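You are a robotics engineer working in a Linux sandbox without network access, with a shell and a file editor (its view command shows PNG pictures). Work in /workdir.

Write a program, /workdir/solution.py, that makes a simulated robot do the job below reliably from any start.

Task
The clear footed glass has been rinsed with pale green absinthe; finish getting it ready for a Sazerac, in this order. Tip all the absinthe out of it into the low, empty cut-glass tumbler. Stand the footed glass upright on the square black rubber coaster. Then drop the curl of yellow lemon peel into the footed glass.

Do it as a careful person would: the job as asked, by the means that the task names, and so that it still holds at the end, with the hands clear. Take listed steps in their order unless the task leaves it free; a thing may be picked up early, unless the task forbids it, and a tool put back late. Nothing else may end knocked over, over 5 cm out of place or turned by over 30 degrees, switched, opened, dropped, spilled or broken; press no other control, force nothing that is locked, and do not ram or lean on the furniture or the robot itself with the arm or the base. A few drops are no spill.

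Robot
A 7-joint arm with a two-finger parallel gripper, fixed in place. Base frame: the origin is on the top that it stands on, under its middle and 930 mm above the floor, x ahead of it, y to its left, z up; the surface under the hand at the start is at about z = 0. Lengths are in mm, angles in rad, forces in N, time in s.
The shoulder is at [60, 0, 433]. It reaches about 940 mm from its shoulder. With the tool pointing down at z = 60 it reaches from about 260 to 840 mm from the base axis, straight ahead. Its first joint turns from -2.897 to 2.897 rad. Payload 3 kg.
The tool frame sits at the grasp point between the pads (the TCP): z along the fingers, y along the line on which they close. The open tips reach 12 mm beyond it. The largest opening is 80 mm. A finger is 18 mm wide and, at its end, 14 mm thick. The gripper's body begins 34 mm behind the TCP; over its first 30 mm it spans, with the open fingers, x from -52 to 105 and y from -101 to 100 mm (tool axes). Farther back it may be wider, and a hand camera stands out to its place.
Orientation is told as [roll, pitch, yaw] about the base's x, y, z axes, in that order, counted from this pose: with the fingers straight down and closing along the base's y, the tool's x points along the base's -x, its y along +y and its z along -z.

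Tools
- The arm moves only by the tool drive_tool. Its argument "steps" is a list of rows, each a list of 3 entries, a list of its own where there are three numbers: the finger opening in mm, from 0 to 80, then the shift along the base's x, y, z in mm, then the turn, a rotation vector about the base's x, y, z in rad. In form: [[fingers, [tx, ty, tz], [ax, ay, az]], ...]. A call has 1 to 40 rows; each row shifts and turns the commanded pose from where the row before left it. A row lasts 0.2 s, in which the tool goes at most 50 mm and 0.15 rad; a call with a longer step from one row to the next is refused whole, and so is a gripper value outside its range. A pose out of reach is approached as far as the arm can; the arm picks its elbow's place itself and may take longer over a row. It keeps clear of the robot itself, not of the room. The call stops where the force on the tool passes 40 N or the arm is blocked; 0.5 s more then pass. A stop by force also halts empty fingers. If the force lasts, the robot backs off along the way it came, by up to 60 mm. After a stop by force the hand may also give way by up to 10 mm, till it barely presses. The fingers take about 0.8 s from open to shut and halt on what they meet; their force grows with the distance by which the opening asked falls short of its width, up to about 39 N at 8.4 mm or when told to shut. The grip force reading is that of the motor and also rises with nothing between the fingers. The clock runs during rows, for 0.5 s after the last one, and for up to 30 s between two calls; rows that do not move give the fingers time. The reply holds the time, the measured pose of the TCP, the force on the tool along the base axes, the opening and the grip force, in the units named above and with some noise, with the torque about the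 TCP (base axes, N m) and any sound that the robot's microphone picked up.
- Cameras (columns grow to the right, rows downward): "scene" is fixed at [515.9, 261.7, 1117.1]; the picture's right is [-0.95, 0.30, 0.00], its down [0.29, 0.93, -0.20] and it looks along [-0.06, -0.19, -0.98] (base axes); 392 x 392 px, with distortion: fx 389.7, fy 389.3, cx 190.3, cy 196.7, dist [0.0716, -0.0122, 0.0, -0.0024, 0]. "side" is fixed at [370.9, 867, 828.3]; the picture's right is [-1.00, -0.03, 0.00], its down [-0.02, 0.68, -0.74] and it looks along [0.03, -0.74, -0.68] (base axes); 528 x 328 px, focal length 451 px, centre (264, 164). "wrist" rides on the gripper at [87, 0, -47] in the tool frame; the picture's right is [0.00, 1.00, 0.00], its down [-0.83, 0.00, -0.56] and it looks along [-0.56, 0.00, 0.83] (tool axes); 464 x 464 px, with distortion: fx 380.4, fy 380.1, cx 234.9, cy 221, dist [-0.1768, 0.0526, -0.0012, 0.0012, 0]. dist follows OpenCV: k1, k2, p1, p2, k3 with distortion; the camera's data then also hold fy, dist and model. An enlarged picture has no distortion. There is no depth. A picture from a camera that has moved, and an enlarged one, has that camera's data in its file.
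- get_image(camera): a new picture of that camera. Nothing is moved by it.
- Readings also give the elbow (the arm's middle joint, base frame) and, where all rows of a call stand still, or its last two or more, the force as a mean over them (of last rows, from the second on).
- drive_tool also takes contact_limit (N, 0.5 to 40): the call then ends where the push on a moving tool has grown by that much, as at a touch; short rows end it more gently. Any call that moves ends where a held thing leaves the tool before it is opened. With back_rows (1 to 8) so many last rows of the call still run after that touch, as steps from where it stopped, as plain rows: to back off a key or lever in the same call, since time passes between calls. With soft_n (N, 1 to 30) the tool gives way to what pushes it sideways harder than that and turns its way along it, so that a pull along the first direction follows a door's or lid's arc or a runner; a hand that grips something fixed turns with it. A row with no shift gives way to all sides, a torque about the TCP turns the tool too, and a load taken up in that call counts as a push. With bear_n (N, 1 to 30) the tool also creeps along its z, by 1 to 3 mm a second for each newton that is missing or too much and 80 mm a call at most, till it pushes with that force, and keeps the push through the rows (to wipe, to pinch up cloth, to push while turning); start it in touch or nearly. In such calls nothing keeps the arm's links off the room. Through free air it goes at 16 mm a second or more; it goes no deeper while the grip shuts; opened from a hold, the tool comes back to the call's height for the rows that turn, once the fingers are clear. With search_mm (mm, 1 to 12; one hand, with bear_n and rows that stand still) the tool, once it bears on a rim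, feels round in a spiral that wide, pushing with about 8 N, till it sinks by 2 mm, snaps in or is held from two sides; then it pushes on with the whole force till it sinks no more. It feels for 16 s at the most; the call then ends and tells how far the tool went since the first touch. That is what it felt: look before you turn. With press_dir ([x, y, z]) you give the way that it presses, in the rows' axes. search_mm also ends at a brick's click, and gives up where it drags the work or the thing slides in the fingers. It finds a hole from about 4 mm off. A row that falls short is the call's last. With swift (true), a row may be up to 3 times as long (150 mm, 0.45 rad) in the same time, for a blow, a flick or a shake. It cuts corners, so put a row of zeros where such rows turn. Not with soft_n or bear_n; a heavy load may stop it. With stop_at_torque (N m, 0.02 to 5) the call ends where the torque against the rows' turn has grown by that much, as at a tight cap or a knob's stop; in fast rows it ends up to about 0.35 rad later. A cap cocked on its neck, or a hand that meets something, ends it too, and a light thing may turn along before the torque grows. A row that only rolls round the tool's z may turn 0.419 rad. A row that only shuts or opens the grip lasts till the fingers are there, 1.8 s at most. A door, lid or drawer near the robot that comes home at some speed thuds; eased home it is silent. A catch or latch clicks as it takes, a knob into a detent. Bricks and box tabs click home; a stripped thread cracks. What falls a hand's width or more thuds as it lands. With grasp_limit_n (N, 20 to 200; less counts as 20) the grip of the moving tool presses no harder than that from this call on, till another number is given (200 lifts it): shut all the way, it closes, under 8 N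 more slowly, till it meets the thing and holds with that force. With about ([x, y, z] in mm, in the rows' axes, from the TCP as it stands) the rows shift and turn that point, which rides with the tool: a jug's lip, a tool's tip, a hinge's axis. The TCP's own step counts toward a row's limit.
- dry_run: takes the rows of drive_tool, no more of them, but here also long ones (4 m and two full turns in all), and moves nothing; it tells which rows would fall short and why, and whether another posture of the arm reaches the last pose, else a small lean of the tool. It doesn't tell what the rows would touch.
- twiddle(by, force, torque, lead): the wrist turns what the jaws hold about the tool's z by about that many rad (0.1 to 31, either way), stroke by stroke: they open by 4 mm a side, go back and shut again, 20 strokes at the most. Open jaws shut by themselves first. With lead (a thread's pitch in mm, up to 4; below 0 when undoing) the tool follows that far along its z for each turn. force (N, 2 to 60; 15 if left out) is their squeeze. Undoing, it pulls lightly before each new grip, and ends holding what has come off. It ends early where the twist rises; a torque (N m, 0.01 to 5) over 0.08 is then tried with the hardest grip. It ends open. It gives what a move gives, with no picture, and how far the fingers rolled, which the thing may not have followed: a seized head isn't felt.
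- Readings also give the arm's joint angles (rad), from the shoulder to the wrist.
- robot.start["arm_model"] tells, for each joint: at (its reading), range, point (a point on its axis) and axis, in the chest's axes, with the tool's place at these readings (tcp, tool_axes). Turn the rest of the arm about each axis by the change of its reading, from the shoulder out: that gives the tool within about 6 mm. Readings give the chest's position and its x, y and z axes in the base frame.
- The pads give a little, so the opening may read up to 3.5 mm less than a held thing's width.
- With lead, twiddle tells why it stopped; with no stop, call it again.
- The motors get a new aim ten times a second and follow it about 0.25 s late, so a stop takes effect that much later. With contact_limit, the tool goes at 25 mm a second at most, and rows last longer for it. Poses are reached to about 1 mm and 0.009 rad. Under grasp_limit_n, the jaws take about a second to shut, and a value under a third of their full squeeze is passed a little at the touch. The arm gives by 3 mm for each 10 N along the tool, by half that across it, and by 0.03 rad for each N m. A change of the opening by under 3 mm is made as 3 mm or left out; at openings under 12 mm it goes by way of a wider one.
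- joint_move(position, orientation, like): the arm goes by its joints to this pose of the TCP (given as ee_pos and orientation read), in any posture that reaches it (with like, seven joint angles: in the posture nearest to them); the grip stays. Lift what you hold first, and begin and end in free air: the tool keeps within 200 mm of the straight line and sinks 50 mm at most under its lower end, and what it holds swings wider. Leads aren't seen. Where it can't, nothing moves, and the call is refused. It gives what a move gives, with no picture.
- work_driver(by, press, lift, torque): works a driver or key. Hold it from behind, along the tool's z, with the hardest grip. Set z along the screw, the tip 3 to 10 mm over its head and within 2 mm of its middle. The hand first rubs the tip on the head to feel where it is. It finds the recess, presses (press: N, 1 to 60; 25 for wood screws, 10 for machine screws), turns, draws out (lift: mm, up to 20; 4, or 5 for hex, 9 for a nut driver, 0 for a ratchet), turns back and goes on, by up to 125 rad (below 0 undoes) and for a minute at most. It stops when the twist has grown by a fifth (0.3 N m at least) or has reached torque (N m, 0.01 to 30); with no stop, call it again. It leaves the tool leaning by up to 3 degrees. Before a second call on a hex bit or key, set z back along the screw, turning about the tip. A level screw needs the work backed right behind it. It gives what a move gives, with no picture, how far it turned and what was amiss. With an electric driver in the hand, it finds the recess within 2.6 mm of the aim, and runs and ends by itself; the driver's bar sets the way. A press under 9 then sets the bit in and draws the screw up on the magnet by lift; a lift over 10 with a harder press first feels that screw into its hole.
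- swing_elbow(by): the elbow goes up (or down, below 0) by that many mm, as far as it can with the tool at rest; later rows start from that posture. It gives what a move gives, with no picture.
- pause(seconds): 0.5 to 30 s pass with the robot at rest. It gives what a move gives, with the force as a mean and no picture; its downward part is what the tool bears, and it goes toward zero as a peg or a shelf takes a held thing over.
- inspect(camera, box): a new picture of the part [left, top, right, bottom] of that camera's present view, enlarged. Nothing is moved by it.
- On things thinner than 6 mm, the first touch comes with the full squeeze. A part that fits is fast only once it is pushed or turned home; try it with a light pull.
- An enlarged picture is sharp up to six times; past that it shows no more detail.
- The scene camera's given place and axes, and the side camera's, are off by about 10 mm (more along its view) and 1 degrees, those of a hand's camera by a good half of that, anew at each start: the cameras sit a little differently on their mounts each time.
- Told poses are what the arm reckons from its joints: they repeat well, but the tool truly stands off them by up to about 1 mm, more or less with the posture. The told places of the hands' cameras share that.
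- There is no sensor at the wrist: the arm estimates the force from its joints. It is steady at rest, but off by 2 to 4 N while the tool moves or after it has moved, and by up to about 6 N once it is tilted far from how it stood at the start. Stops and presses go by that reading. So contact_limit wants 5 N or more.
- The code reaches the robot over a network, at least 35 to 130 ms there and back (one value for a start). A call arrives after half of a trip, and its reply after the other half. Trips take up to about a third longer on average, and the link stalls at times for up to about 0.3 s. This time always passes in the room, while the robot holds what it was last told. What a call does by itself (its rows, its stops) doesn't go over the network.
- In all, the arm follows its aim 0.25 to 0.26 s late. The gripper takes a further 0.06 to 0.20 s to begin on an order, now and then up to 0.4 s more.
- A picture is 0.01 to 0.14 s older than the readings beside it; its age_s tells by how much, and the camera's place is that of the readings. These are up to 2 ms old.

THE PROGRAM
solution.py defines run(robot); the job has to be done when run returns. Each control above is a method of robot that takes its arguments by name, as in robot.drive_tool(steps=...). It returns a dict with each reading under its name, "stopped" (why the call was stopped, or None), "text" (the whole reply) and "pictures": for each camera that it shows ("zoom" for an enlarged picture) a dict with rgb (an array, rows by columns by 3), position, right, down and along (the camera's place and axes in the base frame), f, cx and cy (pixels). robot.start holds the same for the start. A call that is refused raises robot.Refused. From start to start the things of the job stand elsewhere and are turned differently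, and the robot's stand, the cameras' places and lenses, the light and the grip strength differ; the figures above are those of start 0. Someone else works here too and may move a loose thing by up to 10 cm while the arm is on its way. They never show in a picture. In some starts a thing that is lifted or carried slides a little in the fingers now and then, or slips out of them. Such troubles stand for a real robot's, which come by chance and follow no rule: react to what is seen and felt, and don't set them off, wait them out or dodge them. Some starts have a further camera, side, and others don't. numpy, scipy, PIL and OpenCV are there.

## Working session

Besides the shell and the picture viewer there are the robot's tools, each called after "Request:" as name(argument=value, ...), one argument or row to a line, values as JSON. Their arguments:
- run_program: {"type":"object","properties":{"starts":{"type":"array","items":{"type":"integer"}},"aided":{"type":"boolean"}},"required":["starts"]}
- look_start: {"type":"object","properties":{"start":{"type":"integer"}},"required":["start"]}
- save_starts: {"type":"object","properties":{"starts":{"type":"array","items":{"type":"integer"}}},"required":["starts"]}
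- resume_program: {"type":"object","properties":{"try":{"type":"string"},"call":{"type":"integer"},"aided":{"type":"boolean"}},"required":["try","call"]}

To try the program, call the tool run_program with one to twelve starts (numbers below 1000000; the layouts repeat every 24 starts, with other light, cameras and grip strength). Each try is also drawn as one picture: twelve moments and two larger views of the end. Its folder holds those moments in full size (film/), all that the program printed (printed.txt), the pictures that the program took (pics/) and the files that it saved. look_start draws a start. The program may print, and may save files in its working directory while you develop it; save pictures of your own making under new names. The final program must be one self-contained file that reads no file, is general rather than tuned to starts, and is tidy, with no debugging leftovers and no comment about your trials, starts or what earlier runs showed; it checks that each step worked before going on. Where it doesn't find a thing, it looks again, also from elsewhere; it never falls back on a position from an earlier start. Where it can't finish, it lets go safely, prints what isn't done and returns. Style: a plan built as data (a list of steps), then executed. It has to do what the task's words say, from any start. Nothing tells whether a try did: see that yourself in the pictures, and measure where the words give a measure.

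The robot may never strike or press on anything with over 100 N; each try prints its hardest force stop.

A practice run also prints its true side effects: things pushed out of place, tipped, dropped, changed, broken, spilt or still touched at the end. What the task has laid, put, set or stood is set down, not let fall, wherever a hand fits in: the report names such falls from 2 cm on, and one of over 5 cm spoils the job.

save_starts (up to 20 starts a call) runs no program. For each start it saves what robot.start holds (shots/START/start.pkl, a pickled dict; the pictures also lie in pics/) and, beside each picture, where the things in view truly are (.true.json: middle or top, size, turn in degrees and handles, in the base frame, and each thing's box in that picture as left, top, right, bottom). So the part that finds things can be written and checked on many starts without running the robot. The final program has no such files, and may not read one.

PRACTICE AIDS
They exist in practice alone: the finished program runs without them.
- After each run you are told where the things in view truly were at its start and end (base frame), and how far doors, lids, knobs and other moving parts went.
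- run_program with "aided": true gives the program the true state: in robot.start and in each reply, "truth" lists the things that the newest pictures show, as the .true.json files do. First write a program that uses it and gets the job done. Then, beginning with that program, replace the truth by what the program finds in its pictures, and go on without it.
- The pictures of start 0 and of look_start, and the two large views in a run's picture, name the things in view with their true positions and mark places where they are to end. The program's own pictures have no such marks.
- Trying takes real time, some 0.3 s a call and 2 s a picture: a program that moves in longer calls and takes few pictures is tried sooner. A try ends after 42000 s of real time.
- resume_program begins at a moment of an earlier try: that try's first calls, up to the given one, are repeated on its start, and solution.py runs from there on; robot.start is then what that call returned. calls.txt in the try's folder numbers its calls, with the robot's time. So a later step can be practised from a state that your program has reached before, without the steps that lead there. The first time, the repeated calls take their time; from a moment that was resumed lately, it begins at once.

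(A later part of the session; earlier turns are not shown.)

```bash
cd /workdir; cat dev/vis.py
```

```text
from collections import namedtuple

import cv2
import numpy as np
from scipy import ndimage, optimize
from scipy.spatial.transform import Rotation as Rot


# The ring by which a thing is found (its height, its radii, the votes it needs) and the cylinder that holds the thing.
Thing = namedtuple("Thing", "name level inner outer votes radius top")
GLASS = Thing("footed glass", 117.0, 36.0, 38.6, 0.5, 38.5, 120.0)
TUMBLER = Thing("tumbler", 82.0, 33.8, 37.0, 0.38, 38.0, 83.0)
COASTER = Thing("coaster", 4.0, 35.5, 37.5, 0.38, 50.0, 4.0)
PEEL = Thing("lemon peel", 13.0, 0.0, 0.0, 0.0, 20.0, 21.0)
MIXER = Thing("mixing glass", 148.0, 39.5, 42.5, 0.45, 43.0, 149.0)
COASTER_HALF = 44.0


def blur(image, sigma):
    return cv2.GaussianBlur(image, (0, 0), sigma)


class Grid:
    """A level square of cells; rows go with y, columns with x."""

    def __init__(self, centre, half, cell):
        self.cell, self.size = cell, 2 * int(half / cell) + 1
        self.centre = np.asarray(centre, float)[:2]
        self.corner = self.centre - cell * (self.size // 2)

    def place(self, column, row):
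        return self.corner + self.cell * np.stack([column, row], -1)

    def points(self, z):
        xy = self.place(*np.meshgrid(np.arange(self.size), np.arange(self.size)))
        return np.dstack([xy, np.full(xy.shape[:2], z)]).astype(np.float32)

    def distance(self, xy):
        return np.linalg.norm(self.points(0)[..., :2] - np.asarray(xy)[:2], axis=-1)


class Picture:
    """A picture with its camera model; `mount` corrects the camera's told place and axes."""

    def __init__(self, data, mount):
        self.rgb, self.mount = np.asarray(data["rgb"]), mount
        self.told_place = np.array(data["position"], float)
        self.told_axes = Rot.from_matrix(np.array([data["right"], data["down"], data["along"]]).T).as_matrix()
        self.focal = np.array([data["f"], data.get("fy", data["f"])], float)
        self.centre = np.array([data["cx"], data["cy"]], float) - 0.5
        self.dist = np.array(data.get("dist", np.zeros(5)), float)
        self.free = np.ones(self.rgb.shape[:2], np.uint8)

    def hide(self, centres, radii):
        """Marks what lies behind these spheres as not seen."""
        place, axes = self.pose()
        for pixel, depth, radius in zip(self.project(centres)[0], (centres - place) @ axes[:, 2], radii):
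            if depth > 3.2 * radius:
                cv2.circle(self.free, tuple(map(int, pixel)), int(1.15 * radius * self.focal[0] / depth) + 1, 0, -1)
        return self

    def pose(self, mount=None):
        mount = self.mount if mount is None else mount
        return self.told_place + self.told_axes @ mount[:3], self.told_axes @ Rot.from_rotvec(mount[3:]).as_matrix()

    def project(self, points):
        """Pixels of base-frame points, and whether they are in the picture."""
        place, axes = self.pose()
        local = (points - place.astype(points.dtype)) @ axes.astype(points.dtype)
        depth = np.maximum(local[..., 2], 1.0)
        x, y = np.clip(local[..., 0] / depth, -1, 1), np.clip(local[..., 1] / depth, -1, 1)
        if self.dist.any():
            k1, k2, p1, p2, k3 = map(float, self.dist)
            r = x * x + y * y
            gain = 1 + r * (k1 + r * (k2 + r * k3))
            x, y = x * gain + 2 * p1 * x * y + p2 * (r + 2 * x * x), y * gain + p1 * (r + 2 * y * y) + 2 * p2 * x * y
        u, v = x * self.focal[0] + self.centre[0], y * self.focal[1] + self.centre[1]
        height, width = self.rgb.shape[:2]
        inside = (local[..., 2] > 1) & (u >= 0) & (v >= 0) & (u <= width - 1) & (v <= height - 1)
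        return np.stack([u, v], -1).astype(np.float32), inside

    def on_level(self, pixels, z):
        """Where the rays of these pixels meet the height z (for pictures with no distortion)."""
        place, axes = self.pose()
        flat = (np.asarray(pixels, float) - self.centre) / self.focal
        rays = np.concatenate([flat, np.ones_like(flat[..., :1])], -1) @ axes.T
        return place + rays * (z - place[2]) / rays[..., 2:]

    def sample(self, points):
        """Colours seen toward an array of points, and where they are valid."""
        pixels, inside = self.project(points)
        colour = cv2.remap(self.rgb.astype(np.float32), pixels, None, cv2.INTER_CUBIC, borderMode=cv2.BORDER_REPLICATE)
        return colour, inside & (cv2.remap(self.free, pixels, None, cv2.INTER_NEAREST) > 0)


def speckle(picture, grid):
    """The counter's fine pattern as this picture shows it, with light and contrast evened out."""
    colour, valid = picture.sample(grid.points(0))
    grey = np.log(np.maximum(colour.mean(2), 0) + 20)
    band = blur(grey, 1.0) - blur(grey, 4.0)
    return band * valid, valid


def match_patches(first, second, reach, half=14, pitch=22):
    """Cells of one plan view, and where the same patch of pattern lies in another."""
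    (a, valid_a), (b, valid_b) = first, second
    size = 2 * half + 1
    usable = ndimage.minimum_filter(valid_a & valid_b, size + 2)
    edge, pairs = half + reach, []
    for row in range(edge, a.shape[0] - edge, pitch):
        for column in range(edge, a.shape[1] - edge, pitch):
            if not usable[row, column]:
                continue
            patch = a[row - half:row + half + 1, column - half:column + half + 1]
            score = cv2.matchTemplate(b[row - edge:row + edge + 1, column - edge:column + edge + 1], patch, cv2.TM_CCOEFF_NORMED)
            _, best, _, (x, y) = cv2.minMaxLoc(score)
            if best > 0.7 and 0 < x < 2 * reach and 0 < y < 2 * reach:
                dx, dy = peak_offset(score[y, x - 1:x + 2]), peak_offset(score[y - 1:y + 2, x])
                pairs.append([column, row, column + x - reach + dx, row + y - reach + dy])
    return np.array(pairs).reshape(-1, 4)


def peak_offset(three):
    return 0.5 * (three[0] - three[2]) / min(three[0] - 2 * three[1] + three[2], -1e-9)


def calibrate(pictures, centre):
    """Corrects the cameras' mounts so that all pictures agree on the counter's pattern."""
    grid = Grid(centre, 650, 1.4)
    mounts = list({id(p.mount): p.mount for p in pictures}.values())
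    slot = [next(k for k, m in enumerate(mounts) if m is p.mount) for p in pictures]
    for reach, tolerance in ((32, 3.0), (4, 0.4)):
        plans = [speckle(p, grid) for p in pictures]
        links = []
        for i in range(len(pictures)):
            for j in range(i):
                found = match_patches(plans[i], plans[j], reach)
                if len(found) < 8:
                    continue
                ends = [grid.place(*found[:, k:k + 2].T) for k in (0, 2)]
                _, keep = cv2.findHomography(ends[0], ends[1], cv2.RANSAC, 1.0)
                if keep is None or keep.sum() < 8:
                    continue
                rays = []
                for k, xy in zip((i, j), ends):
                    place, axes = pictures[k].pose()
                    xy = xy[keep[:, 0] > 0]
                    rays.append((np.c_[xy, np.zeros(len(xy))] - place) @ axes)
                links.append((i, j, *rays))

        def ground(k, rays, x):
            place, axes = pictures[k].pose(x[slot[k]])
            rays = rays @ axes.T
            return place[:2] - rays[:, :2] * place[2] / rays[:, 2:]

        def errors(x):
            x = x.reshape(-1, 6)
            gaps = [(ground(i, a, x) - ground(j, b, x)).ravel() for i, j, a, b in links]
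            return np.concatenate(gaps + [(x / [10, 10, 10, 0.02, 0.02, 0.02]).ravel()])

        scale = np.tile([1, 1, 1, 0.002, 0.002, 0.002], len(mounts))
        fit = optimize.least_squares(errors, np.ravel(mounts), loss="soft_l1", f_scale=tolerance, x_scale=scale)
        for mount, value in zip(mounts, fit.x.reshape(-1, 6)):
            mount[:] = value


def join_tiles(tiles, whole):
    """One large picture from enlarged parts of a fixed camera's view, all exposed like the whole view."""
    f = float(np.mean([t["f"] for t in tiles]))
    boxes = np.array([(np.r_[0, 0, t["rgb"].shape[1::-1]] - [t["cx"], t["cy"]] * 2) * f / t["f"] for t in tiles])
    low, high = boxes[:, :2].min(0), boxes[:, 2:].max(0)
    size = tuple(int(n) for n in high - low)
    rgb = np.zeros((size[1], size[0], 3), np.uint8)
    for tile, box in zip(tiles, boxes):
        part = Picture(tile, whole.mount)
        spots = np.dstack(np.meshgrid(*(np.linspace(4, n - 5, 60) for n in part.rgb.shape[1::-1])))
        points = part.on_level(spots, 0)
        gain = np.median((whole.sample(points)[0] + 1) / (part.sample(points)[0] + 1), (0, 1))
        k = f / tile["f"]
        warp = np.c_[k * np.eye(2), box[:2] - low + 0.5 * k - 0.5]
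        inside = cv2.warpAffine(np.ones(part.rgb.shape[:2], np.uint8), warp, size, flags=cv2.INTER_NEAREST) > 0
        moved = cv2.warpAffine(part.rgb, warp, size, flags=cv2.INTER_CUBIC, borderMode=cv2.BORDER_REPLICATE)
        rgb[inside] = np.clip(moved[inside] * gain + 0.5, 0, 255)
    return Picture(dict(tiles[0], rgb=rgb, f=f, cx=-low[0], cy=-low[1]), whole.mount)


def line_field(colour, valid, smooth):
    """Direction of fine lines as a complex number of twice the angle; its size is how line-like a spot is."""
    image = blur(np.log(np.maximum(colour, 0) + 25), 0.8)
    gx, gy = cv2.Sobel(image, -1, 1, 0), cv2.Sobel(image, -1, 0, 1)
    xx, yy, xy = (blur((a * b).sum(2), smooth) for a, b in ((gx, gx), (gy, gy), (gx, gy)))
    valid = ndimage.minimum_filter(valid, 7)
    floor = np.median((xx + yy)[valid]) if valid.any() else 1.0
    return (xx - yy + 2j * xy) / (xx + yy + 0.5 * floor + 1e-9) * valid


def correlate(field, kernel):
    """For each cell, the sum of the field round it, weighted by the kernel; both may be complex."""
    return sum(cv2.filter2D(np.float32(part(field)).copy(), -1, np.float32(part(kernel)).copy(), borderType=cv2.BORDER_CONSTANT)
               for part in (np.real, np.imag))


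def ring_votes(field, cell, inner, outer):
    """For each cell, how well the lines round it follow a ring: 1 at best, about 0 for none."""
    reach = int(outer / cell) + 2
    y, x = np.mgrid[-reach:reach + 1, -reach:reach + 1] * cell
    radius = np.hypot(x, y)
    band = np.clip(np.minimum(radius - inner, outer - radius) / cell + 0.5, 0, 1)
    return correlate(field, band * np.exp(2j * np.arctan2(y, x)) / band.sum())


def tones(rgb):
    """Brightness, redness and yellowness, on a log scale."""
    log = np.log(np.maximum(rgb, 0) + 10)
    return np.stack([log.mean(-1), log[..., 0] - log[..., 1], log[..., 1] - log[..., 2]], -1)


def counter_tone(picture):
    """The tones of the counter, which is the darkest wide surface in view."""
    small = tones(cv2.resize(picture.rgb, (60, 60), interpolation=cv2.INTER_AREA).astype(np.float32))
    return np.median(small[small[..., 0] <= np.percentile(small[..., 0], 35)], 0)


def relative_tones(colour, picture):
    """Brightness, redness and yellowness of colours from a picture, over those of the counter."""
    return np.moveaxis(tones(colour) - counter_tone(picture), -1, 0)


def disc(radius):
    return cv2.getStructuringElement(cv2.MORPH_ELLIPSE, (2 * int(radius) + 1,) * 2)


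def wide_parts(mask, radius):
    return cv2.morphologyEx(mask.astype(np.uint8), cv2.MORPH_OPEN, disc(radius)) > 0


def bare_cells(pictures, grid):
    """For each picture, the cells toward which it sees nothing but the counter or the floor."""
    stony, floors, patterns = [], [], []
    for picture in pictures:
        colour, valid = picture.sample(grid.points(0))
        light, red, yellow = relative_tones(blur(colour, 2), picture)
        around = cv2.resize(ndimage.median_filter(light[::8, ::8], 13), light.shape)
        stony.append(valid & (light < 1.0) & (light - around < 0.42) & (np.abs(red) < 0.09) & (np.abs(yellow) < 0.09))
        wooden = valid & (red > 0.07) & (red < 0.33) & (yellow > 0.5 * red) & (yellow < 1.7 * red) & (light < 1.3)
        floors.append(wide_parts(blur(wooden.astype(np.float32), 3) > 0.6, 45 / grid.cell))
        band = speckle(picture, grid)[0]
        patterns.append(band / np.sqrt(blur(band * band, 4) + 1e-6))
    bare = []
    for i, picture in enumerate(pictures):
        matched, compared = np.zeros((2, grid.size, grid.size), bool)
        for j, other in enumerate(pictures):
            if min(picture.focal[0] / picture.told_place[2], other.focal[0] / other.told_place[2]) > 0.6 and i != j:
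                compared |= stony[j]
                matched |= stony[j] & (blur(patterns[i] * patterns[j], 4) > 0.62)
        bare.append(stony[i] & matched | wide_parts(stony[i] & (matched | ~compared), 30 / grid.cell) | floors[i])
    return bare


def carve(pictures, grid, ceiling):
    """For each cell, the lowest height at which some picture looks through it onto bare ground."""
    ground = Grid(grid.centre, grid.cell * grid.size / 2, 1.5)
    heights = np.full((grid.size, grid.size), ceiling, np.float32)
    for picture, bare in zip(pictures, bare_cells(pictures, ground)):
        eye = picture.pose()[0]
        for z in np.arange(0, ceiling, grid.cell):
            cells = (eye[:2] + (grid.points(0)[..., :2] - eye[:2]) * eye[2] / (eye[2] - z) - ground.corner) / ground.cell
            through = cv2.remap(bare.astype(np.uint8), cells.astype(np.float32), None, cv2.INTER_NEAREST) > 0
            heights[through] = np.minimum(heights[through], z)
    return heights


def looks_like(picture, thing, xy):
    """Whether colour and grain, in a ring's middle and round it, are those of the thing on the counter."""
    grid = Grid(xy, 75, 1.0)
    radius = grid.distance(xy)
    colour, valid = picture.sample(grid.points(0.4 * thing.level))
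    middle, around = valid & (radius < 24), valid & (radius > 62)
    if min(middle.sum(), around.sum()) < 300:
        return False
    tone = tones(colour) - counter_tone(picture)
    grain = np.abs(blur(tone[..., 0], 1.0) - blur(tone[..., 0], 4.0))
    if not (-0.25 < np.percentile(tone[around, 0], 30) < 0.45 and 0.015 < np.median(grain[around]) < 0.08):
        return False
    light, red, yellow = np.median(tone[middle], 0)
    smooth = np.median(grain[middle]) < 0.35 * np.median(grain[around])
    grey = abs(red) < 0.08 and abs(yellow) < 0.08 and yellow - red < 0.1 and light < 0.85
    return {GLASS: yellow - red > 0.12 and red < 0,
            TUMBLER: grey and not smooth,
            COASTER: grey and smooth,
            MIXER: light > 0.5 and (red > 0.12 or light > 1.1)}[thing]


def rings(picture, thing, centre, half):
    """Places within a square where the thing's ring shows, the best first."""
    pixel = np.linalg.norm(np.r_[centre, thing.level] - picture.told_place) / picture.focal[0]
    grid = Grid(centre, half + thing.outer + 10, np.clip(pixel, 0.45, 0.8))
    votes = ring_votes(line_field(*picture.sample(grid.points(thing.level)), 2), grid.cell, thing.inner, thing.outer)
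    rows, columns = np.nonzero((votes == ndimage.maximum_filter(votes, 31)) & (votes > thing.votes))
    for row, column in sorted(zip(rows, columns), key=lambda cell: -votes[cell]):
        if np.abs(grid.place(column, row) - grid.centre).max() <= half:
            yield grid.place(column + peak_offset(votes[row, column - 1:column + 2]),
                             row + peak_offset(votes[row - 1:row + 2, column]))


def peel_coloured(colour, picture):
    """Spots with the colour of the peel's skin, glaring ones next to them, and wide patches like its paler inside."""
    light, red, yellow = relative_tones(blur(colour, 1), picture)
    skin = (yellow > 0.5) & (red > -0.15) & (red < 0.3 * yellow) & (light > 0.5)
    glare = colour[..., :2].min(-1) > 235
    pith = (yellow > 0.1) & (glare | (red > -0.02 - 0.03 * (light > 1.1))) & (red < 0.4 * yellow) & (light > 0.6)
    return wide_parts(pith, 8) | ndimage.binary_dilation(wide_parts(skin, 1), iterations=20, mask=skin | glare)


def peel_patches(picture, centre, half):
    """Patches that are like the peel with its skin up, its inside up or on its edge: middles, and directions across the curl."""
    grid = Grid(centre, half + 25, 0.8)
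    colour, valid = picture.sample(grid.points(PEEL.level))
    light, red, yellow = relative_tones(blur(colour, 0.7), picture)
    yellow *= (yellow > 0.2) & (light > 0.7 - 0.5 * yellow) & (red > -0.02 - 0.12 * yellow) & (red < 0.3 * yellow)
    bright = wide_parts(valid & ((yellow > 0) | (light > 1.1)), 1)
    labels = ndimage.label(cv2.morphologyEx(bright.astype(np.uint8), cv2.MORPH_CLOSE, disc(3)))[0]
    found = []
    for number, box in enumerate(ndimage.find_objects(labels), 1):
        patch = labels[box] == number
        hull = cv2.convexHull(np.argwhere(patch)[:, ::-1].astype(np.float32))[:, 0]
        moments = cv2.moments(hull)
        area = moments["m00"] * grid.cell ** 2
        if not 250 < area < 1800 or max(patch.shape) * grid.cell > 62:
            continue
        filled, tint = patch.sum() / moments["m00"], np.percentile(yellow[box][patch], 97)
        if tint > 0.8 or tint > 0.2 and filled > 0.93 and area > 600 and np.percentile(light[box][patch], 25) > 1.05:
            xy = grid.place(box[1].start + moments["m10"] / moments["m00"], box[0].start + moments["m01"] / moments["m00"])
            dx, dy = max(hull - np.roll(hull, 1, 0), key=np.linalg.norm)
            found.append((tint, xy, np.degrees(np.arctan2(dy, dx)) if filled < 0.8 else shading_direction(picture, xy)))
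    return [(xy, across) for _, xy, across in sorted(found, key=lambda entry: -entry[0])]


def sightings(picture, thing, centre, half):
    """Places within a square where the picture shows the thing's outline, and how it is turned; the likeliest first."""
    return peel_patches(picture, centre, half) if thing is PEEL else [(xy, 0.0) for xy in rings(picture, thing, centre, half)]


def covered_coaster(picture, centre, half):
    """The middle of a partly hidden coaster, found by its straight edges and smooth corners, or None."""
    grid = Grid(centre, half + 70, 1.0)
    colour, valid = picture.sample(grid.points(COASTER.top))
    light = tones(colour)[..., 0]
    grain = blur(np.abs(blur(light, 0.7) - blur(light, 2.0)), 1.5) + 1e-6
    smooth = np.clip(-1.5 * np.log2(2 * grain / np.median(grain[valid])), -1, 1) * ndimage.minimum_filter(valid, 5)
    field, votes = line_field(colour, valid, 2), []
    y, x = np.mgrid[-70:71, -70:71]
    for angle in np.radians(np.arange(0, 90, 3)):
        turned = (x + 1j * y) * np.exp(-1j * angle)
        u, v = np.abs(turned.real), np.abs(turned.imag)
        beyond = np.maximum(u, v) - COASTER_HALF
        edge = np.clip(2 - np.abs(beyond), 0, 1)
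        inside, around = (beyond < -4) & (np.abs(np.abs(turned) - 36.5) > 4), np.abs(beyond - 10) < 6
        votes.append(correlate(field, edge * np.sign(u - v) * np.exp(2j * angle) / edge.sum())
                     + 2 * np.minimum(correlate(smooth, inside / inside.sum()), 0.1)
                     - 2 * np.maximum(correlate(smooth, around / around.sum()) + 0.1, 0))
    votes = np.max(votes, 0) * (grid.distance(centre) < half)
    row, column = np.unravel_index(np.argmax(votes), votes.shape)
    covered_coaster.score = votes.max()
    return grid.place(column, row) if votes.max() > 0.25 else None


def share_of(picture, points, test):
    """The share of the points toward which the picture shows a colour that passes the test, hidden or not."""
    colour = picture.sample(points)[0]
    return float(np.mean(test(colour, picture) & picture.project(points)[1]))


def deep_green(colour, picture):
    """Spots with the colour of a pool of absinthe, which is stronger than that of a wet wall."""
    _, red, yellow = relative_tones(blur(colour, 1.5), picture)
    return (yellow - red > 0.45) & (red < -0.05)


def shading_direction(picture, xy):
    """The direction in which the peel's shading changes, in degrees."""
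    grid = Grid(xy, 9, 0.5)
    shade = blur(picture.sample(grid.points(18))[0].sum(-1), 2)
    dy, dx = np.gradient(shade)
    return np.degrees(np.angle(((dx + 1j * dy) ** 2).sum()) / 2)
```

```bash
cd /workdir; cat dev/job.py
```

```text
from body import *

# ---------------------------------------------------------------- the job

JOB_THINGS = (GLASS, TUMBLER, COASTER, PEEL)
TRIES = 8
DEBUG = print


class Job:
    def __init__(self, robot):
        self.robot, self.room = robot, Room()
        self.planner = Planner(Arm(robot.start), self.room)
        self.hand = Hand(robot, self.planner)
        self.eyes = Eyes(robot, self.hand)
        self.places = self.room.places  # where the things stand; a thing in the hand has no place
        self.turned = {}
        self.lost = set()  # things that aren't at their places any more
        self.done = set()  # steps whose checks have passed
        self.views = []
        self.home = None  # where the thing in the hand was taken from
        self.first_width = 0.0  # the fingers' opening when they took the glass
        self.regrips = 0
        self.pinches = itertools.cycle(PEEL_GRIPS)
        self.way = None  # how the glass is to be tipped

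    # -------- finding things

    def spot(self, picture, thing, centre, half):
        """The sightings of a thing near a centre that have its looks and are where it can stand."""
        tall = [xy for other, xy in self.places.items() if min(other.top, thing.top) > 50 and other not in self.lost | {thing}]
        by_outline = thing is PEEL or (thing in (GLASS, TUMBLER) and self.way is not None)
        return [(xy, turned) for xy, turned in sightings(picture, thing, centre, half)
                if stand_distance(np.r_[xy, 80]) > -10 and apart(xy, SHOULDER) < 950 and all(apart(xy, other) > 60 for other in tall)
                and (by_outline or thing in self.places and apart(xy, self.places[thing]) < 8 or looks_like(picture, thing, xy))]

    def measure(self, picture, thing, centre, half):
        """Takes a thing's place from a picture, and tells whether it shows there."""
        for xy, turned in self.spot(picture, thing, centre, half)[:1]:
            DEBUG("SEEN", thing.name, xy, turned)
            self.places[thing], self.turned[thing] = xy, turned
            self.lost.discard(thing)
            return True
        return False

    def close_up(self, camera, thing, half):
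        return self.eyes.zoom(camera, np.r_[self.places[thing], thing.level], half)

    def look_at(self, xy, aside=70):
        """Brings the hand's camera over a place, from another side than the last time."""
        side = (-1) ** len(self.views)
        joints = np.array([np.radians(bearing(xy)), -0.2, 0, 2.2, 0, 1.4, 0])
        self.hand.travel(self.planner.arm.solve(joints, look_pose(xy, -aside * side, 45 * side), 30)[0])
        self.views.append(self.eyes.whole("wrist"))

    def survey(self):
        """Spots the things from above, visits them with the hand's camera, and sets both cameras right by the pictures."""
        close_ups = {}
        for _ in range(2):
            if not all(thing in self.places for thing in JOB_THINGS) or not close_ups:
                overview = self.eyes.mosaic("scene", 4)
                middle = overview.on_level(overview.centre, 0)[:2]
                self.views.append(overview)
                for thing in (GLASS, MIXER, TUMBLER, COASTER, PEEL):
                    if thing not in self.places:
                        self.measure(overview, thing, middle, 620)
                for thing in sorted(self.places.keys() - close_ups.keys(), key=lambda t: bearing(self.places[t])):
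                    self.look_at(self.places[thing])
                    close_ups[thing] = self.close_up("wrist", thing, 130)
        while len(self.views) < 6:
            self.look_at(middle)
        calibrate(self.views, middle)
        seen = {thing for thing, picture in close_ups.items() if self.measure(picture, thing, self.places[thing], 60)}
        self.lost = set(JOB_THINGS) - seen

    def map_room(self):
        self.find_lost()
        self.room.map_clutter(self.views + [self.eyes.whole("scene")])

    def guesses(self, thing):
        """Where to look for a thing: where it was, where the scene camera shows its like, then all over the counter."""
        if thing in self.places:
            yield self.places[thing]
        for _ in range(2):
            overview = self.eyes.mosaic("scene", 4)
            middle = overview.on_level(overview.centre, 0)[:2]
            yield from (xy for xy, _ in self.spot(overview, thing, middle, 620)[:3])
            yield middle
        for swing, radius in options((0, 30, -30, 60, -60), (330, 620)):
            yield carried(upright(SHOULDER, 0, bearing(middle) + swing), [radius * X])[0, :2]

    def search(self, thing):
        for xy in self.guesses(thing):
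            with suppress(Setback):
                self.look_at(xy)
                if self.measure(self.eyes.zoom("wrist", np.r_[xy, thing.level], 170), thing, xy, 170):
                    return
        raise Setback(f"the {thing.name} can't be found")

    def glance(self, thing):
        """Looks with the scene camera whether a thing has been moved; tells whether it shows."""
        before = self.places.get(thing)
        if before is None or not self.measure(self.close_up("scene", thing, 160), thing, before, 115):
            return False
        if apart(before, self.places[thing]) < 10:
            self.places[thing] = before
        return True

    def expect(self, thing, half):
        """Refines a thing's place just before the hand goes there; it's a setback if the thing has gone elsewhere."""
        before = self.places[thing]
        if not self.measure(self.close_up("wrist", thing, half), thing, before, half - 35):
            self.lost.add(thing)
            raise Setback(f"the {thing.name} isn't where it was")
        if apart(before, self.places[thing]) > 10:
            raise Setback(f"the {thing.name} has been moved")

    def find_lost(self):
        """Finds what has gone missing. Where the scene camera can't do that, the hand is freed to search."""
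        for thing in [thing for thing in JOB_THINGS if thing in self.lost]:
            if self.hand.grip is not None and not self.glance(thing):
                self.carry_glass(*self.home)
                if not self.glance(thing):
                    self.set_glass_down(self.home[1])
            if thing in self.lost:
                self.search(thing)

    def route(self, stages, joints=None):
        routes = self.planner.roomiest(self.planner.routes, stages, joints)
        if not routes:
            raise Setback("the arm has no room for it")
        DEBUG("ROUTE", self.planner.slack, routes[0])
        return routes[0][:2]

    # -------- the glass

    def stages_in_hand(self, grip):
        pour = [] if POUR in self.done else [pour_stage(grip, self.places[TUMBLER])]
        return pour + [place_stage(grip, self.places[COASTER], COASTER.top)]

    def take_glass(self):
        """Grips the bowl from the side, in a posture from which the arm can do all that is left to do with the glass."""
        if self.hand.grip is not None:
            return
        level = COASTER.top if apart(self.places[GLASS], self.places[COASTER]) < COASTER_HALF else 0.0
        posture, (direction,) = self.route([pick_stage(self.places[GLASS], level)] + self.stages_in_hand(glass_grip()))
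        self.hand.set_fingers(80)
        self.hand.travel(posture)
        self.expect(GLASS, 150)
        glass = upright(self.places[GLASS], level, direction)
        self.hand.feel(pick_legs(glass @ glass_grip())[1].path)
        poses = glass @ shift(options(np.arange(-9, 9.1, 0.75), np.arange(-9, 9.1, 0.75), np.arange(-4, 4.1, 0.8)))
        best = best_rim(self.eyes.whole("wrist"), poses)
        DEBUG("READY", best is not None and place_of(poses[best]), best_rim.score)
        if best is None:
            self.lost.add(GLASS)
            raise Setback("the footed glass isn't before the hand")
        self.places[GLASS] = place_of(poses[best])[:2]
        legs = pick_legs(upright(self.places[GLASS], level, direction) @ glass_grip())
        self.hand.feel(chain(legs[1].path[-1:], legs[2].path))
        self.hand.set_fingers(0)
        if not 63 < self.hand.width < 74:
            self.hand.set_fingers(80)
            self.lost.add(GLASS)
            raise Setback("the fingers haven't met the footed glass")
        self.hand.grip, self.hand.trail, self.home = glass_grip(), [], (self.places.pop(GLASS), level)
        self.first_width = self.hand.width
        self.hand.move(legs[3].path, 60)

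    def holds_glass(self):
        return self.hand.width > 18 and self.hand.reading["finger_force"] > 5

    def feel_grip(self):
        """Notes, by the bowl's taper, at which height the fingers hold the glass now."""
        if not self.holds_glass():
            raise Setback("the footed glass has slipped out of the fingers")
        heights, widths = np.array(BOWL_WIDTHS).T
        height = np.interp(np.interp(GRIP_HEIGHT, heights, widths) + self.hand.width - self.first_width, widths, heights)
        self.hand.grip = glass_grip(height)
        return height

    def check_grip(self):
        """A glass that has slid far would swing in the fingers when tipped, so it is put back to be taken anew."""
        DEBUG("HEIGHT", self.feel_grip())
        if abs(self.feel_grip() - GRIP_HEIGHT) > 11 and self.regrips < 2:
            self.regrips += 1
            self.hand.retrace()
            self.put_back_glass()
            raise Setback("the footed glass has slid in the fingers")

    def carry_to_tumbler(self):
        self.check_grip()
        for thing in (MIXER, TUMBLER):
            self.glance(thing)
        stages = self.stages_in_hand(self.hand.grip)
        _, way = self.route(stages, self.hand.joints)
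        self.hand.move(stages[0].legs(self.hand.pose, way)[0].path, 110)
        self.way = facing(self.hand.glass), way[1]

    def tip_glass(self):
        """Leans the glass till the camera sees the tumbler, aims anew, tips it right over and lets it drain."""
        self.check_grip()
        self.hand.enter(tipping(self.places[TUMBLER], *self.way)[:PEEK + 1] @ self.hand.grip, 50, 0.25)
        mark = len(self.hand.trail)
        self.check_grip()
        self.expect(TUMBLER, 70)
        self.hand.enter(tipping(self.places[TUMBLER], *self.way)[PEEK:] @ self.hand.grip, 40, 0.25)
        self.hand.wait(3)
        self.hand.retrace(mark)

    def check_empty(self):
        """In the glass that leans forward, what is left would gather on the far wall."""
        picture = self.eyes.whole("wrist")
        angle, z = np.meshgrid(np.radians(np.arange(-40, 41, 2)), np.arange(52, 90))
        pool = share_of(picture, carried(self.hand.glass, vector(30 * np.cos(angle), 30 * np.sin(angle), z)), deep_green)
        DEBUG("POOL", pool)
        self.feel_grip()
        self.hand.retrace()
        if pool > 0.08:
            raise Setback("there is still absinthe in the footed glass")

    def carry_glass(self, xy, level):
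        self.feel_grip()
        stage = place_stage(self.hand.grip, xy, level)
        _, way = self.route([stage], self.hand.joints)
        self.hand.move(stage.legs(self.hand.pose, way)[0].path, 110)

    def set_glass_down(self, level):
        """Lowers the glass till it touches where it should, or twice at one height, and leaves it where the bowl is narrow."""
        self.feel_grip()
        standing = upright(place_of(self.hand.glass), level, facing(self.hand.glass))
        self.hand.feel([raised(standing, 25) @ self.hand.grip])
        for _ in range(5):
            before = place_of(self.hand.glass)[2]
            touched = self.hand.run([raised(standing, -15) @ self.hand.grip], 10, contact_limit=6)
            slid = self.feel_grip() - GRIP_HEIGHT
            height = place_of(self.hand.glass)[2]
            DEBUG("TOUCH", place_of(self.hand.glass))
            if touched and (height < level + 6 or height < level + 19 and before - height < 1):
                self.release_glass(slid if slid > 5 else 0.0)
                return
        raise Setback("the footed glass doesn't come to stand")

    def release_glass(self, sink=0.0):
        self.places[GLASS], self.hand.grip = place_of(self.hand.glass)[:2], None
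        self.hand.set_fingers(80)
        self.hand.withdraw(sink)

    def put_back_glass(self):
        xy, level = self.home
        self.carry_glass(xy, level)
        self.set_glass_down(level)

    def stand_glass(self):
        for thing in (MIXER, COASTER):
            self.glance(thing)
        xy = self.places[COASTER]
        self.carry_glass(xy, COASTER.top)
        if self.glance(COASTER) and apart(xy, self.places[COASTER]) > 10:
            raise Setback("the coaster has been moved")
        self.set_glass_down(COASTER.top)

    def view_glass(self, aside):
        """A close picture of the standing glass from above; it also refines the glass's place."""
        self.look_at(self.places[GLASS], aside)
        picture = self.close_up("wrist", GLASS, 150)
        if not self.measure(picture, GLASS, self.places[GLASS], 40):
            self.lost.add(GLASS)
            raise Setback("the footed glass doesn't stand where it was left")
        return picture

    def check_standing(self):
        self.lost.add(COASTER)
        for _ in range(2):
            picture = without_glass(self.view_glass(70), upright(self.places[GLASS], COASTER.top, 0))
            xy = covered_coaster(picture, self.places[GLASS], 110)
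            DEBUG("UNDER", xy, covered_coaster.score, self.places[GLASS])
            if xy is not None:
                self.places[COASTER] = xy
                self.lost.discard(COASTER)
                if apart(xy, self.places[GLASS]) < (15 if GARNISH in self.done else 12):
                    return
        raise Setback("the footed glass isn't in the middle of the coaster")

    # -------- the peel

    def holds_peel(self):
        y, z = np.meshgrid(np.arange(-10, 10, 0.2), np.arange(-22, 14, 0.2))
        share = share_of(self.eyes.whole("wrist"), carried(self.hand.pose, vector(8, y, z)), peel_coloured)
        DEBUG("HELD", share)
        return share > 0.05

    def take_peel(self):
        if PEEL not in self.places or apart(self.places[PEEL], self.places[GLASS]) < GLASS.radius:
            return
        for thing in (MIXER, PEEL):
            self.glance(thing)
        posture, way = self.route([pinch_stage(self.places[PEEL], self.turned[PEEL])])
        self.hand.set_fingers(PEEL_OPENING)
        self.hand.travel(posture)
        self.expect(PEEL, 150)
        self.hand.feel(pinch_legs(pinch_pose(self.places[PEEL], way))[1].path)
        self.expect(PEEL, 150)
        pinch = pinch_pose(self.places[PEEL], way)
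        if self.hand.run(pinch_legs(pinch)[2].path, 25, contact_limit=8) and np.linalg.norm(place_of(pinch - self.hand.pose)) > 8:
            raise Setback("the fingers have met something above the lemon peel")
        self.hand.set_fingers(next(self.pinches))
        self.home = self.places.pop(PEEL), 0.0
        self.hand.retrace()
        if not self.holds_peel():
            raise Setback("the lemon peel isn't in the fingers")

    def drop_peel(self):
        if PEEL in self.places:
            return
        posture, way = self.route([drop_stage(self.places[GLASS])])
        self.hand.travel(posture)
        self.expect(GLASS, 150)
        self.hand.feel(drop_legs(leaning(self.places[GLASS], DROP_HEIGHT, *way))[1].path)
        if not self.holds_peel():
            raise Setback("the lemon peel has slipped out of the fingers")
        self.hand.set_fingers(44)
        self.places[PEEL] = self.places[GLASS]
        self.hand.retrace()

    def check_garnish(self):
        for aside in (130, 130, 50):
            picture = self.view_glass(aside)
            share = share_of(picture, Grid(self.places[GLASS], 26, 0.5).points(58), peel_coloured)
            DEBUG("GARNISH", share)
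            if share > 0.015:
                self.places[PEEL] = self.places[GLASS]
                return
        self.lost.add(PEEL)
        raise Setback("the lemon peel isn't in the footed glass")

    # -------- setbacks

    def recover(self):
        """Notes what has left the fingers, brings the hand back into free air and finds what is missing."""
        if self.hand.grip is not None and not self.holds_glass():
            self.lost.add(GLASS)
            self.release_glass()
        if self.home and PEEL not in self.places and not self.holds_peel():
            self.lost.add(PEEL)
            self.places[PEEL] = self.home[0]
        self.hand.retrace()
        self.find_lost()

    def let_go(self):
        """Puts what the hand holds back where it was taken from."""
        self.lost.clear()
        with suppress(Setback):
            self.recover()
        if self.hand.grip is not None:
            with suppress(Setback):
                self.carry_glass(*self.home)
            self.set_glass_down(self.home[1])
        elif self.home and PEEL not in self.places:
            posture, way = self.route([pinch_stage(self.home[0], self.turned[PEEL])])
            self.hand.travel(posture)
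            self.hand.feel([raised(pinch_pose(self.home[0], way), 5)])
            self.hand.set_fingers(PEEL_OPENING)
            self.hand.retrace()


# A step is done by its actions, unless it has been done before; then its check has to pass.
Step = namedtuple("Step", "what actions check")
FIND = Step("find the things", (Job.survey,), Job.map_room)
POUR = Step("tip the absinthe into the tumbler", (Job.take_glass, Job.carry_to_tumbler, Job.tip_glass), Job.check_empty)
STAND = Step("stand the footed glass on the coaster", (Job.take_glass, Job.stand_glass), Job.check_standing)
GARNISH = Step("drop the lemon peel into the footed glass", (Job.take_peel, Job.drop_peel), Job.check_garnish)
PLAN = [FIND, POUR, STAND, GARNISH, STAND]


def carry_out(job, step):
    """Tries a step till its check passes; tells whether it did."""
    for attempt in range(TRIES):
        try:
            if attempt:
                job.recover()
            for action in () if step in job.done else step.actions:
                action(job)
            job.done.discard(step)
            step.check(job)
            job.done.add(step)
            return True
        except (Setback, job.robot.Refused) as setback:
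            print(f"Setback in the step '{step.what}': {setback}.")
    return False


def run(robot):
    job = Job(robot)
    if not all(carry_out(job, step) for step in PLAN):
        with suppress(Setback, robot.Refused):
            job.let_go()
        print("Not done:", "; ".join(step.what for step in dict.fromkeys(PLAN) if step not in job.done))
```

```bash
cd /workdir; cat dev/body.py; cat dev/arm.py
```

```text
from contextlib import suppress

from plan import *

# ---------------------------------------------------------------- moving and looking

RIM_RADIUS = 36.9
# Spheres that cover the footed glass in a picture, from the middle of its foot.
GLASS_COVER = np.array([(0, 0, z, r) for z, r in ((6, 30), (45, 26), (60, 28), (75, 29.5), (90, 31), (105, 32.5), (116, 34))])


class Setback(Exception):
    """Something went otherwise than planned."""


def roll_pitch_yaw(pose):
    yaw = facing(pose @ POINTING_DOWN)
    rest = about(Z, -yaw) @ pose @ POINTING_DOWN
    return [float(np.arctan2(-rest[1, 2], rest[1, 1])), float(np.arctan2(-rest[2, 0], rest[0, 0])), float(np.radians(yaw))]


def best_rim(picture, poses):
    """Which of these poses of the footed glass puts its rim best on the lines of a close picture; None if none does."""
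    angle = np.radians(np.arange(0, 361, 4))
    rim = vector(RIM_RADIUS * np.cos(angle), RIM_RADIUS * np.sin(angle), GLASS_HEIGHT)
    pixels_per_mm = picture.focal[0] / np.linalg.norm(carried(poses, [GLASS_HEIGHT * Z]).mean(0) - picture.told_place)
    field = line_field(picture.rgb.astype(np.float32), np.ones_like(picture.free, bool), 0.8 * pixels_per_mm)
    pixels, inside = picture.project(carried(poses, rim))
    step = np.diff(pixels[..., 0] + 1j * pixels[..., 1]) + 1e-6
    seen = ndimage.map_coordinates(field, np.moveaxis(pixels[:, 1:, ::-1] + pixels[:, :-1, ::-1], -1, 0) / 2, order=1)
    support = -(np.real(seen * np.conj(step / np.abs(step)) ** 2) * inside[:, 1:]).sum(1) / np.maximum(inside.sum(1), 55)
    best_rim.score = support.max()
    return np.argmax(support) if support.max() > 0.45 else None


class Hand:
    """Drives the tool and remembers the way back to free air."""

    def __init__(self, robot, planner):
        self.robot, self.planner, self.reading = robot, planner, robot.start
        self.opening, self.trail = 80.0, []
        self.grip = None  # the tool as seen from the footed glass, while it is held

    @property
    def pose(self):
        axes = Rot.from_euler("xyz", self.reading["orientation"]).as_rotvec()
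        return shift(self.reading["ee_pos"]) @ turn(axes) @ POINTING_DOWN

    @property
    def glass(self):
        return self.pose @ np.linalg.inv(self.grip)

    @property
    def joints(self):
        return np.array(self.reading["joint angles"])

    @property
    def width(self):
        return self.reading["grip_width"]

    def set_fingers(self, opening):
        self.opening = opening
        self.reading = self.robot.drive_tool(steps=[[opening, [0, 0, 0], [0, 0, 0]]], grasp_limit_n=30)

    def wait(self, seconds):
        self.reading = self.robot.pause(seconds=seconds)

    def run(self, path, speed, turn_rate=0.5, **limits):
        """Follows a path of poses and notes the way; returns why the tool was stopped, or None."""
        fine = [self.pose]
        for goal in path:
            seconds = max(np.linalg.norm(place_of(goal - fine[-1])) / speed, np.linalg.norm(turn_between(fine[-1], goal)) / turn_rate)
            fine.extend(line(fine[-1], goal, int(np.ceil(seconds / 0.2))) if seconds > 1e-3 else [])
        for first in range(1, len(fine), 40):
            poses = np.array([self.pose] + fine[first:first + 40])
            rows = zip(np.diff(place_of(poses), axis=0), turn_between(poses[:-1], poses[1:]))
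            self.reading = self.robot.drive_tool(steps=[[self.opening, a.tolist(), b.tolist()] for a, b in rows], **limits)
            misses = np.linalg.norm(place_of(poses - self.pose), axis=1) + 100 * np.linalg.norm(turn_between(poses, self.pose), axis=1)
            stopped = self.reading["stopped"] or ("it fell short" if misses[-1] > 8 else None)
            self.trail.extend(poses[:np.argmin(misses) if stopped else -1])
            if stopped:
                return stopped
        return None

    def enter(self, path, speed, turn_rate=0.5, **limits):
        """Goes in among the things."""
        stopped = self.run(path, speed, turn_rate, **limits)
        if stopped:
            raise Setback(f"the hand was stopped ({stopped})")

    def feel(self, path):
        """Goes in slowly, and stops at a touch."""
        self.enter(path, 25, contact_limit=10)

    def move(self, path, speed, **limits):
        """Goes toward or through free air, a way that is never gone back."""
        trail, self.trail = self.trail, []
        try:
            self.enter(path, speed, **limits)
        finally:
            self.trail = trail

    def retrace(self, keep=0):
        """Goes back the way that it came in, but for the first poses of that way."""
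        path, self.trail = self.trail[keep:][::-1], self.trail[:keep]
        self.move(path[2::3] + path[-1:], 70)

    def withdraw(self, sink):
        """Lowers the open fingers by so much, backs them out and rises."""
        self.run([raised(self.pose, -sink)], 25, contact_limit=10)
        away, self.trail = backed(self.pose, STAND_OFF), []
        self.move([away], 25, contact_limit=10)
        self.move([raised(away, HOVER_HEIGHT)], 70)

    def travel(self, goal, touching=()):
        """Goes through free air to another posture, in short hops that keep to a clear path."""
        for choice in range(3):
            ways = self.planner.roomiest(self.planner.transits, self.joints, goal, finger_spheres(self.width), touching)
            for corners in ways[choice:choice + 1]:
                with suppress(self.robot.Refused):
                    for a, b in zip(corners, corners[1:]):
                        for joints in np.linspace(a, b, int(np.abs(b - a).max() / 0.8) + 2)[1:]:
                            self.hop(joints)
                    return
        raise Setback("there is no clear way for the arm")

    def hop(self, joints):
        pose = self.planner.arm.pose(joints)
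        self.reading = self.robot.joint_move(position=place_of(pose).tolist(), orientation=roll_pitch_yaw(pose), like=joints.tolist())
        if self.reading["stopped"]:
            raise Setback(f"the arm was stopped ({self.reading['stopped']})")


class Eyes:
    """Takes pictures in which the robot's own body and the glass that it holds are marked as hiding the view."""

    def __init__(self, robot, hand):
        self.robot, self.hand = robot, hand
        self.mounts = {"scene": np.zeros(6), "wrist": np.zeros(6)}
        self.first_pose = hand.pose

    def masked(self, picture):
        arm, joints = self.hand.planner.arm, self.hand.joints
        picture.hide(*arm.spheres(joints, finger_spheres(self.hand.width)))
        picture.hide(np.linspace(SHOULDER, arm.elbow(joints), 5), [75] * 5)
        return picture if self.hand.grip is None else without_glass(picture, self.hand.glass)

    def model(self, camera):
        """The camera as it stands now, with no new picture."""
        picture = Picture(self.robot.start["pictures"][camera], self.mounts[camera])
        if camera == "wrist":
            change = self.hand.pose @ np.linalg.inv(self.first_pose)
            picture.told_place, picture.told_axes = carried(change, [picture.told_place])[0], change[:3, :3] @ picture.told_axes
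        return picture

    def whole(self, camera):
        return self.masked(Picture(self.robot.get_image(camera=camera)["pictures"][camera], self.mounts[camera]))

    def part(self, camera, box):
        return self.robot.inspect(camera=camera, box=[float(edge) for edge in box])["pictures"]["zoom"]

    def zoom(self, camera, point, half):
        """An enlarged picture of what lies within `half` mm of a point."""
        model = self.model(camera)
        size = np.array(model.rgb.shape[1::-1])
        reach = size / size.min() * min(half * model.focal[0] / np.linalg.norm(point - model.told_place), size.min() / 2)
        middle = np.clip(model.project(point)[0], reach, size - reach)
        return self.masked(Picture(self.part(camera, np.r_[middle - reach, middle + reach]), self.mounts[camera]))

    def mosaic(self, camera, count):
        """The camera's whole view, enlarged piece by piece."""
        whole = self.whole(camera)
        size = np.tile(whole.rgb.shape[1::-1], 2)
        boxes = [np.clip(np.r_[cell, cell + 1] * size / count + [-3, -3, 3, 3], 0, size) for cell in options(range(count), range(count))]
        return self.masked(join_tiles([self.part(camera, box) for box in boxes], whole))


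def without_glass(picture, glass):
    return picture.hide(carried(glass, GLASS_COVER[:, :3]), GLASS_COVER[:, 3])
import itertools
from collections import namedtuple

import numpy as np
from scipy import ndimage
from scipy.spatial.transform import Rotation as Rot

from vis import *

# ---------------------------------------------------------------- poses (4 x 4 matrices, in any batch shape)

X, Y, Z = np.eye(3)


def vector(x, y, z):
    return np.stack(np.broadcast_arrays(x, y, z), -1).astype(float)


def shift(offset):
    offset = np.asarray(offset, float)
    pose = np.tile(np.eye(4), offset.shape[:-1] + (1, 1))
    pose[..., :3, 3] = offset
    return pose


def turn(rotation_vector):
    rotation_vector = np.asarray(rotation_vector, float)
    batch = rotation_vector.shape[:-1]
    pose = shift(np.zeros(batch + (3,)))
    pose[..., :3, :3] = Rot.from_rotvec(rotation_vector.reshape(-1, 3)).as_matrix().reshape(batch + (3, 3))
    return pose


def about(axis, degrees):
    return turn(np.radians(degrees)[..., None] * axis)


def turn_between(a, b):
    """The rotation vector, in base axes, that takes pose a's axes to pose b's."""
    change = b[..., :3, :3] @ np.swapaxes(a[..., :3, :3], -1, -2)
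    return Rot.from_matrix(change.reshape(-1, 3, 3)).as_rotvec().reshape(change.shape[:-1])


def place_of(pose):
    return pose[..., :3, 3]


def carried(pose, points):
    """Points given in a pose's own axes, in the base frame."""
    return np.asarray(points) @ np.swapaxes(pose[..., :3, :3], -1, -2) + place_of(pose)[..., None, :]


def apart(a, b):
    """The distance between two points as seen from above."""
    return np.linalg.norm(a[..., :2] - b[..., :2], axis=-1)


def bearing(point):
    """Direction of a point as seen from the shoulder, in degrees."""
    return np.degrees(np.arctan2(point[..., 1] - SHOULDER[1], point[..., 0] - SHOULDER[0]))


def blend(a, b, share):
    """The pose that lies a share of the straight way from a to b."""
    share = np.asarray(share, float)[..., None]
    place = place_of(a) + share * (place_of(b) - place_of(a))
    return shift(place) @ turn(share * turn_between(a, b)) @ shift(-place_of(a)) @ a


def line(a, b, count):
    """Poses on the straight way from a to b; they are counted along the axis before the matrices."""
    return blend(a[..., None, :, :], b[..., None, :, :], np.arange(1, count + 1) / count)


def chain(*paths):
    batch = np.broadcast_shapes(*(p.shape[:-3] for p in paths))
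    return np.concatenate([np.broadcast_to(p, batch + p.shape[-3:]) for p in paths], -3)


def last(path):
    return path[..., -1, :, :]


# ---------------------------------------------------------------- the robot's shape

SHOULDER = np.array([60.0, 0.0, 433.0])
POINTING_DOWN = about(Y, 180)
POINTING_LEVEL = about(Y, -90) @ about(X, 180)
CAMERA_ON_TOOL = shift([87, 0, -47]) @ about(Y, -34.2) @ about(Z, 90)
PLATE = np.array([[-198, -130, 62], [147, 216, 100]])
STAND_COLUMNS = [(-165, 168, 30, 1500), (0, 0, 125, 100), (60, 0, 85, 500), (-20, 0, 90, 240)]  # x, y, radius, top

# Spheres (x, y, z, radius) of the links after joints 3, 5, 6 and 7, from the shoulder, with all joints at zero.
LINK_SPHERES = {
    2: [(0, 0, 230, 62), (80, 45, 316, 62), (80, -45, 316, 62)],
    4: [(0, 0, 420, 62), (0, 0, 480, 60), (0, 50, 520, 50), (0, 82, 570, 34), (0, 90, 615, 36), (0, 88, 655, 42),
        (0, 55, 700, 55), (0, 82, 700, 52)],
    5: [(0, -5, 700, 52), (-45, 0, 700, 52), (-88, 0, 678, 50), (-88, 0, 715, 50), (-88, 0, 745, 48)],
    6: [(-88, 0, 775, 46), (-88, -50, 783, 27), (-88, -72, 783, 22), (-88, 55, 805, 14)],
}
# Spheres of the gripper's body and of the camera with its stalk, in the tool frame.
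HAND_SPHERES = np.array(
    [(x, y, -47, 13) for x in (-9, 9) for y in range(-88, 89, 22)]
    + [(0, y, -76, 23) for y in (-80, -53, -26, 26, 53, 80)] + [(0, 0, -80, 31), (0, 95, -98, 12)]
    + [(-42, y, z, 11) for y in (-6, 6) for z in (-49, -66)]
    + [(x, 0, -101 + 0.42 * x, 7) for x in (35, 50, 65, 78)]
    + [(*carried(CAMERA_ON_TOOL, [[x, y, z]])[0], 8) for x in (-7, 7) for y in (-7, 7) for z in (-9, -22)], float)


def finger_spheres(opening):
    return np.array([(0, side * (opening / 2 + out), z, radius)
                     for side in (-1, 1) for out, z, radius in ((6, 3, 9), (12, -14, 11), (14, -28, 12))], float)


class Arm:
    """Kinematics for many postures at once."""

    def __init__(self, start):
        model, chest = start["arm_model"], np.array(start["chest position"])
        self.rest = np.array(model["at"])
        self.low, self.high = np.array(model["range"]).T
        self.points = np.array(model["point"]) + chest
        self.axes = np.array(model["axis"]) / np.linalg.norm(model["axis"], axis=1, keepdims=True)
        self.tool = shift(model["tcp"] + chest) @ turn(Rot.from_matrix(np.array(model["tool_axes"]).T).as_rotvec())
        self.unfold = np.linalg.inv(self.links(np.zeros(7))) @ shift(SHOULDER)

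    def links(self, joints):
        """How each link has moved from the rest posture."""
        moves = shift(self.points) @ turn((joints - self.rest)[..., None] * self.axes) @ shift(-self.points)
        return np.stack(list(itertools.accumulate(np.moveaxis(moves, -3, 0), np.matmul)), -3)

    def pose(self, joints):
        return last(self.links(joints)) @ self.tool

    def elbow(self, joints):
        return carried(self.links(joints)[..., 2, :, :], self.points[3:4])[..., 0, :]

    def solve(self, joints, goal, rounds):
        """Joints that reach the goal with the least motion, as the robot itself picks them, and the miss in mm."""
        for done in range(rounds + 1):
            links = self.links(joints)
            pose = last(links) @ self.tool
            error = np.concatenate([(place_of(goal) - place_of(pose)) / 1000, turn_between(pose, goal)], -1)
            if done == rounds:
                return joints, np.linalg.norm(error * [1000, 1000, 1000, 200, 200, 200], axis=-1)
            axes = (links[..., :3, :3] @ self.axes[..., None])[..., 0]
            points = (links[..., :3, :3] @ self.points[..., None])[..., 0] + place_of(links)
            effect = np.concatenate([np.cross(axes, place_of(pose)[..., None, :] - points) / 1000, axes], -1)
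            square = np.swapaxes(effect, -1, -2) @ effect + 2e-4 * np.eye(6)
            step = (effect @ np.linalg.solve(square, error[..., None]))[..., 0]
            step *= 0.4 / np.maximum(np.abs(step).max(-1, keepdims=True), 0.4)
            joints = np.clip(joints + step, self.low + 0.02, self.high - 0.02)

    def track(self, joints, path):
        """The postures along a path of tool poses, and the worst miss."""
        postures, worst = [], 0.0
        for goal in np.moveaxis(path, -3, 0):
            joints, miss = self.solve(joints, goal, 3)
            postures.append(joints)
            worst = np.maximum(worst, miss)
        return np.stack(postures, -2), worst

    def spheres(self, joints, extra):
        """Centres and radii of the spheres of links, hand and further ones that ride with the tool."""
        links = self.links(joints)
        groups = [(links[..., k, :, :] @ self.unfold[k], np.array(s, float)) for k, s in LINK_SPHERES.items()]
        groups += [(last(links) @ self.tool, s) for s in (HAND_SPHERES, extra)]
        return np.concatenate([carried(pose, s[:, :3]) for pose, s in groups], -2), np.concatenate([s[:, 3] for _, s in groups])


# ---------------------------------------------------------------- the room

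UNKNOWN_HEIGHT = 300.0


def outside(across, up):
    """Distance from a solid, given how far a point lies beyond its sides and beyond its top."""
    return np.hypot(np.maximum(across, 0), np.maximum(up, 0)) + np.minimum(np.maximum(across, up), 0)


def column_distance(points, x, y, radius, top):
    return outside(np.hypot(points[..., 0] - x, points[..., 1] - y) - radius, points[..., 2] - top)


def stand_distance(points):
    beyond = np.abs(points - PLATE.mean(0)) - np.ptp(PLATE, axis=0) / 2
    plate = outside(outside(beyond[..., 0], beyond[..., 1]), beyond[..., 2])
    return np.min([plate] + [column_distance(points, *column) for column in STAND_COLUMNS], 0)


class Room:
    """What the arm has to keep clear of: the things of the job, and a height map of everything else."""

    def __init__(self):
        self.places, self.grid, self.field = {}, None, None

    def map_clutter(self, pictures):
        """Maps what the pictures can't see through, but for specks and for the known things with their shadows."""
        places = np.array(list(self.places.values()))
        grid = Grid((places.min(0) + places.max(0)) / 2, 750, 6)
        heights = carve(pictures, grid, UNKNOWN_HEIGHT)
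        shaded = stand_distance(grid.points(80)) < 90
        heights[stand_distance(grid.points(80)) < 25] = 0
        for thing, xy in self.places.items():
            heights[grid.distance(xy) < thing.radius + 15] = 0
            shaded |= grid.distance(xy) < thing.radius + 20 + 0.4 * thing.top
        heights = ndimage.grey_opening(heights, size=(3, 3))
        blobs = ndimage.label(heights > 12)[0]
        self.set_heights(grid, heights * np.isin(blobs, np.setdiff1d(blobs[~shaded], 0)))

    def set_heights(self, grid, heights):
        levels = grid.cell * (np.arange(int((UNKNOWN_HEIGHT + 60) / grid.cell)) + 0.5)
        solid = levels < heights[..., None]
        distance = ndimage.distance_transform_edt(~solid) - 0.5
        self.grid, self.field = grid, (grid.cell * distance).astype(np.float32)

    def clutter_distance(self, points):
        if self.field is None:
            return points[..., 2] - UNKNOWN_HEIGHT
        cells = (points - np.r_[self.grid.corner, self.grid.cell / 2]) / self.grid.cell
        distance = ndimage.map_coordinates(self.field, np.moveaxis(cells[..., [1, 0, 2]], -1, 0), order=1, mode="nearest")
        return np.maximum(distance, points[..., 2] - UNKNOWN_HEIGHT)

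    def gaps(self, centres, radii, touching=()):
        """Room round each sphere. A gap to something whose place is well known counts double."""
        known = [stand_distance(centres)]
        known += [column_distance(centres, *xy, thing.radius, thing.top)
                  for thing, xy in self.places.items() if thing not in touching]
        return np.minimum(2 * (np.min(known, 0) - radii), self.clutter_distance(centres) - radii)
```

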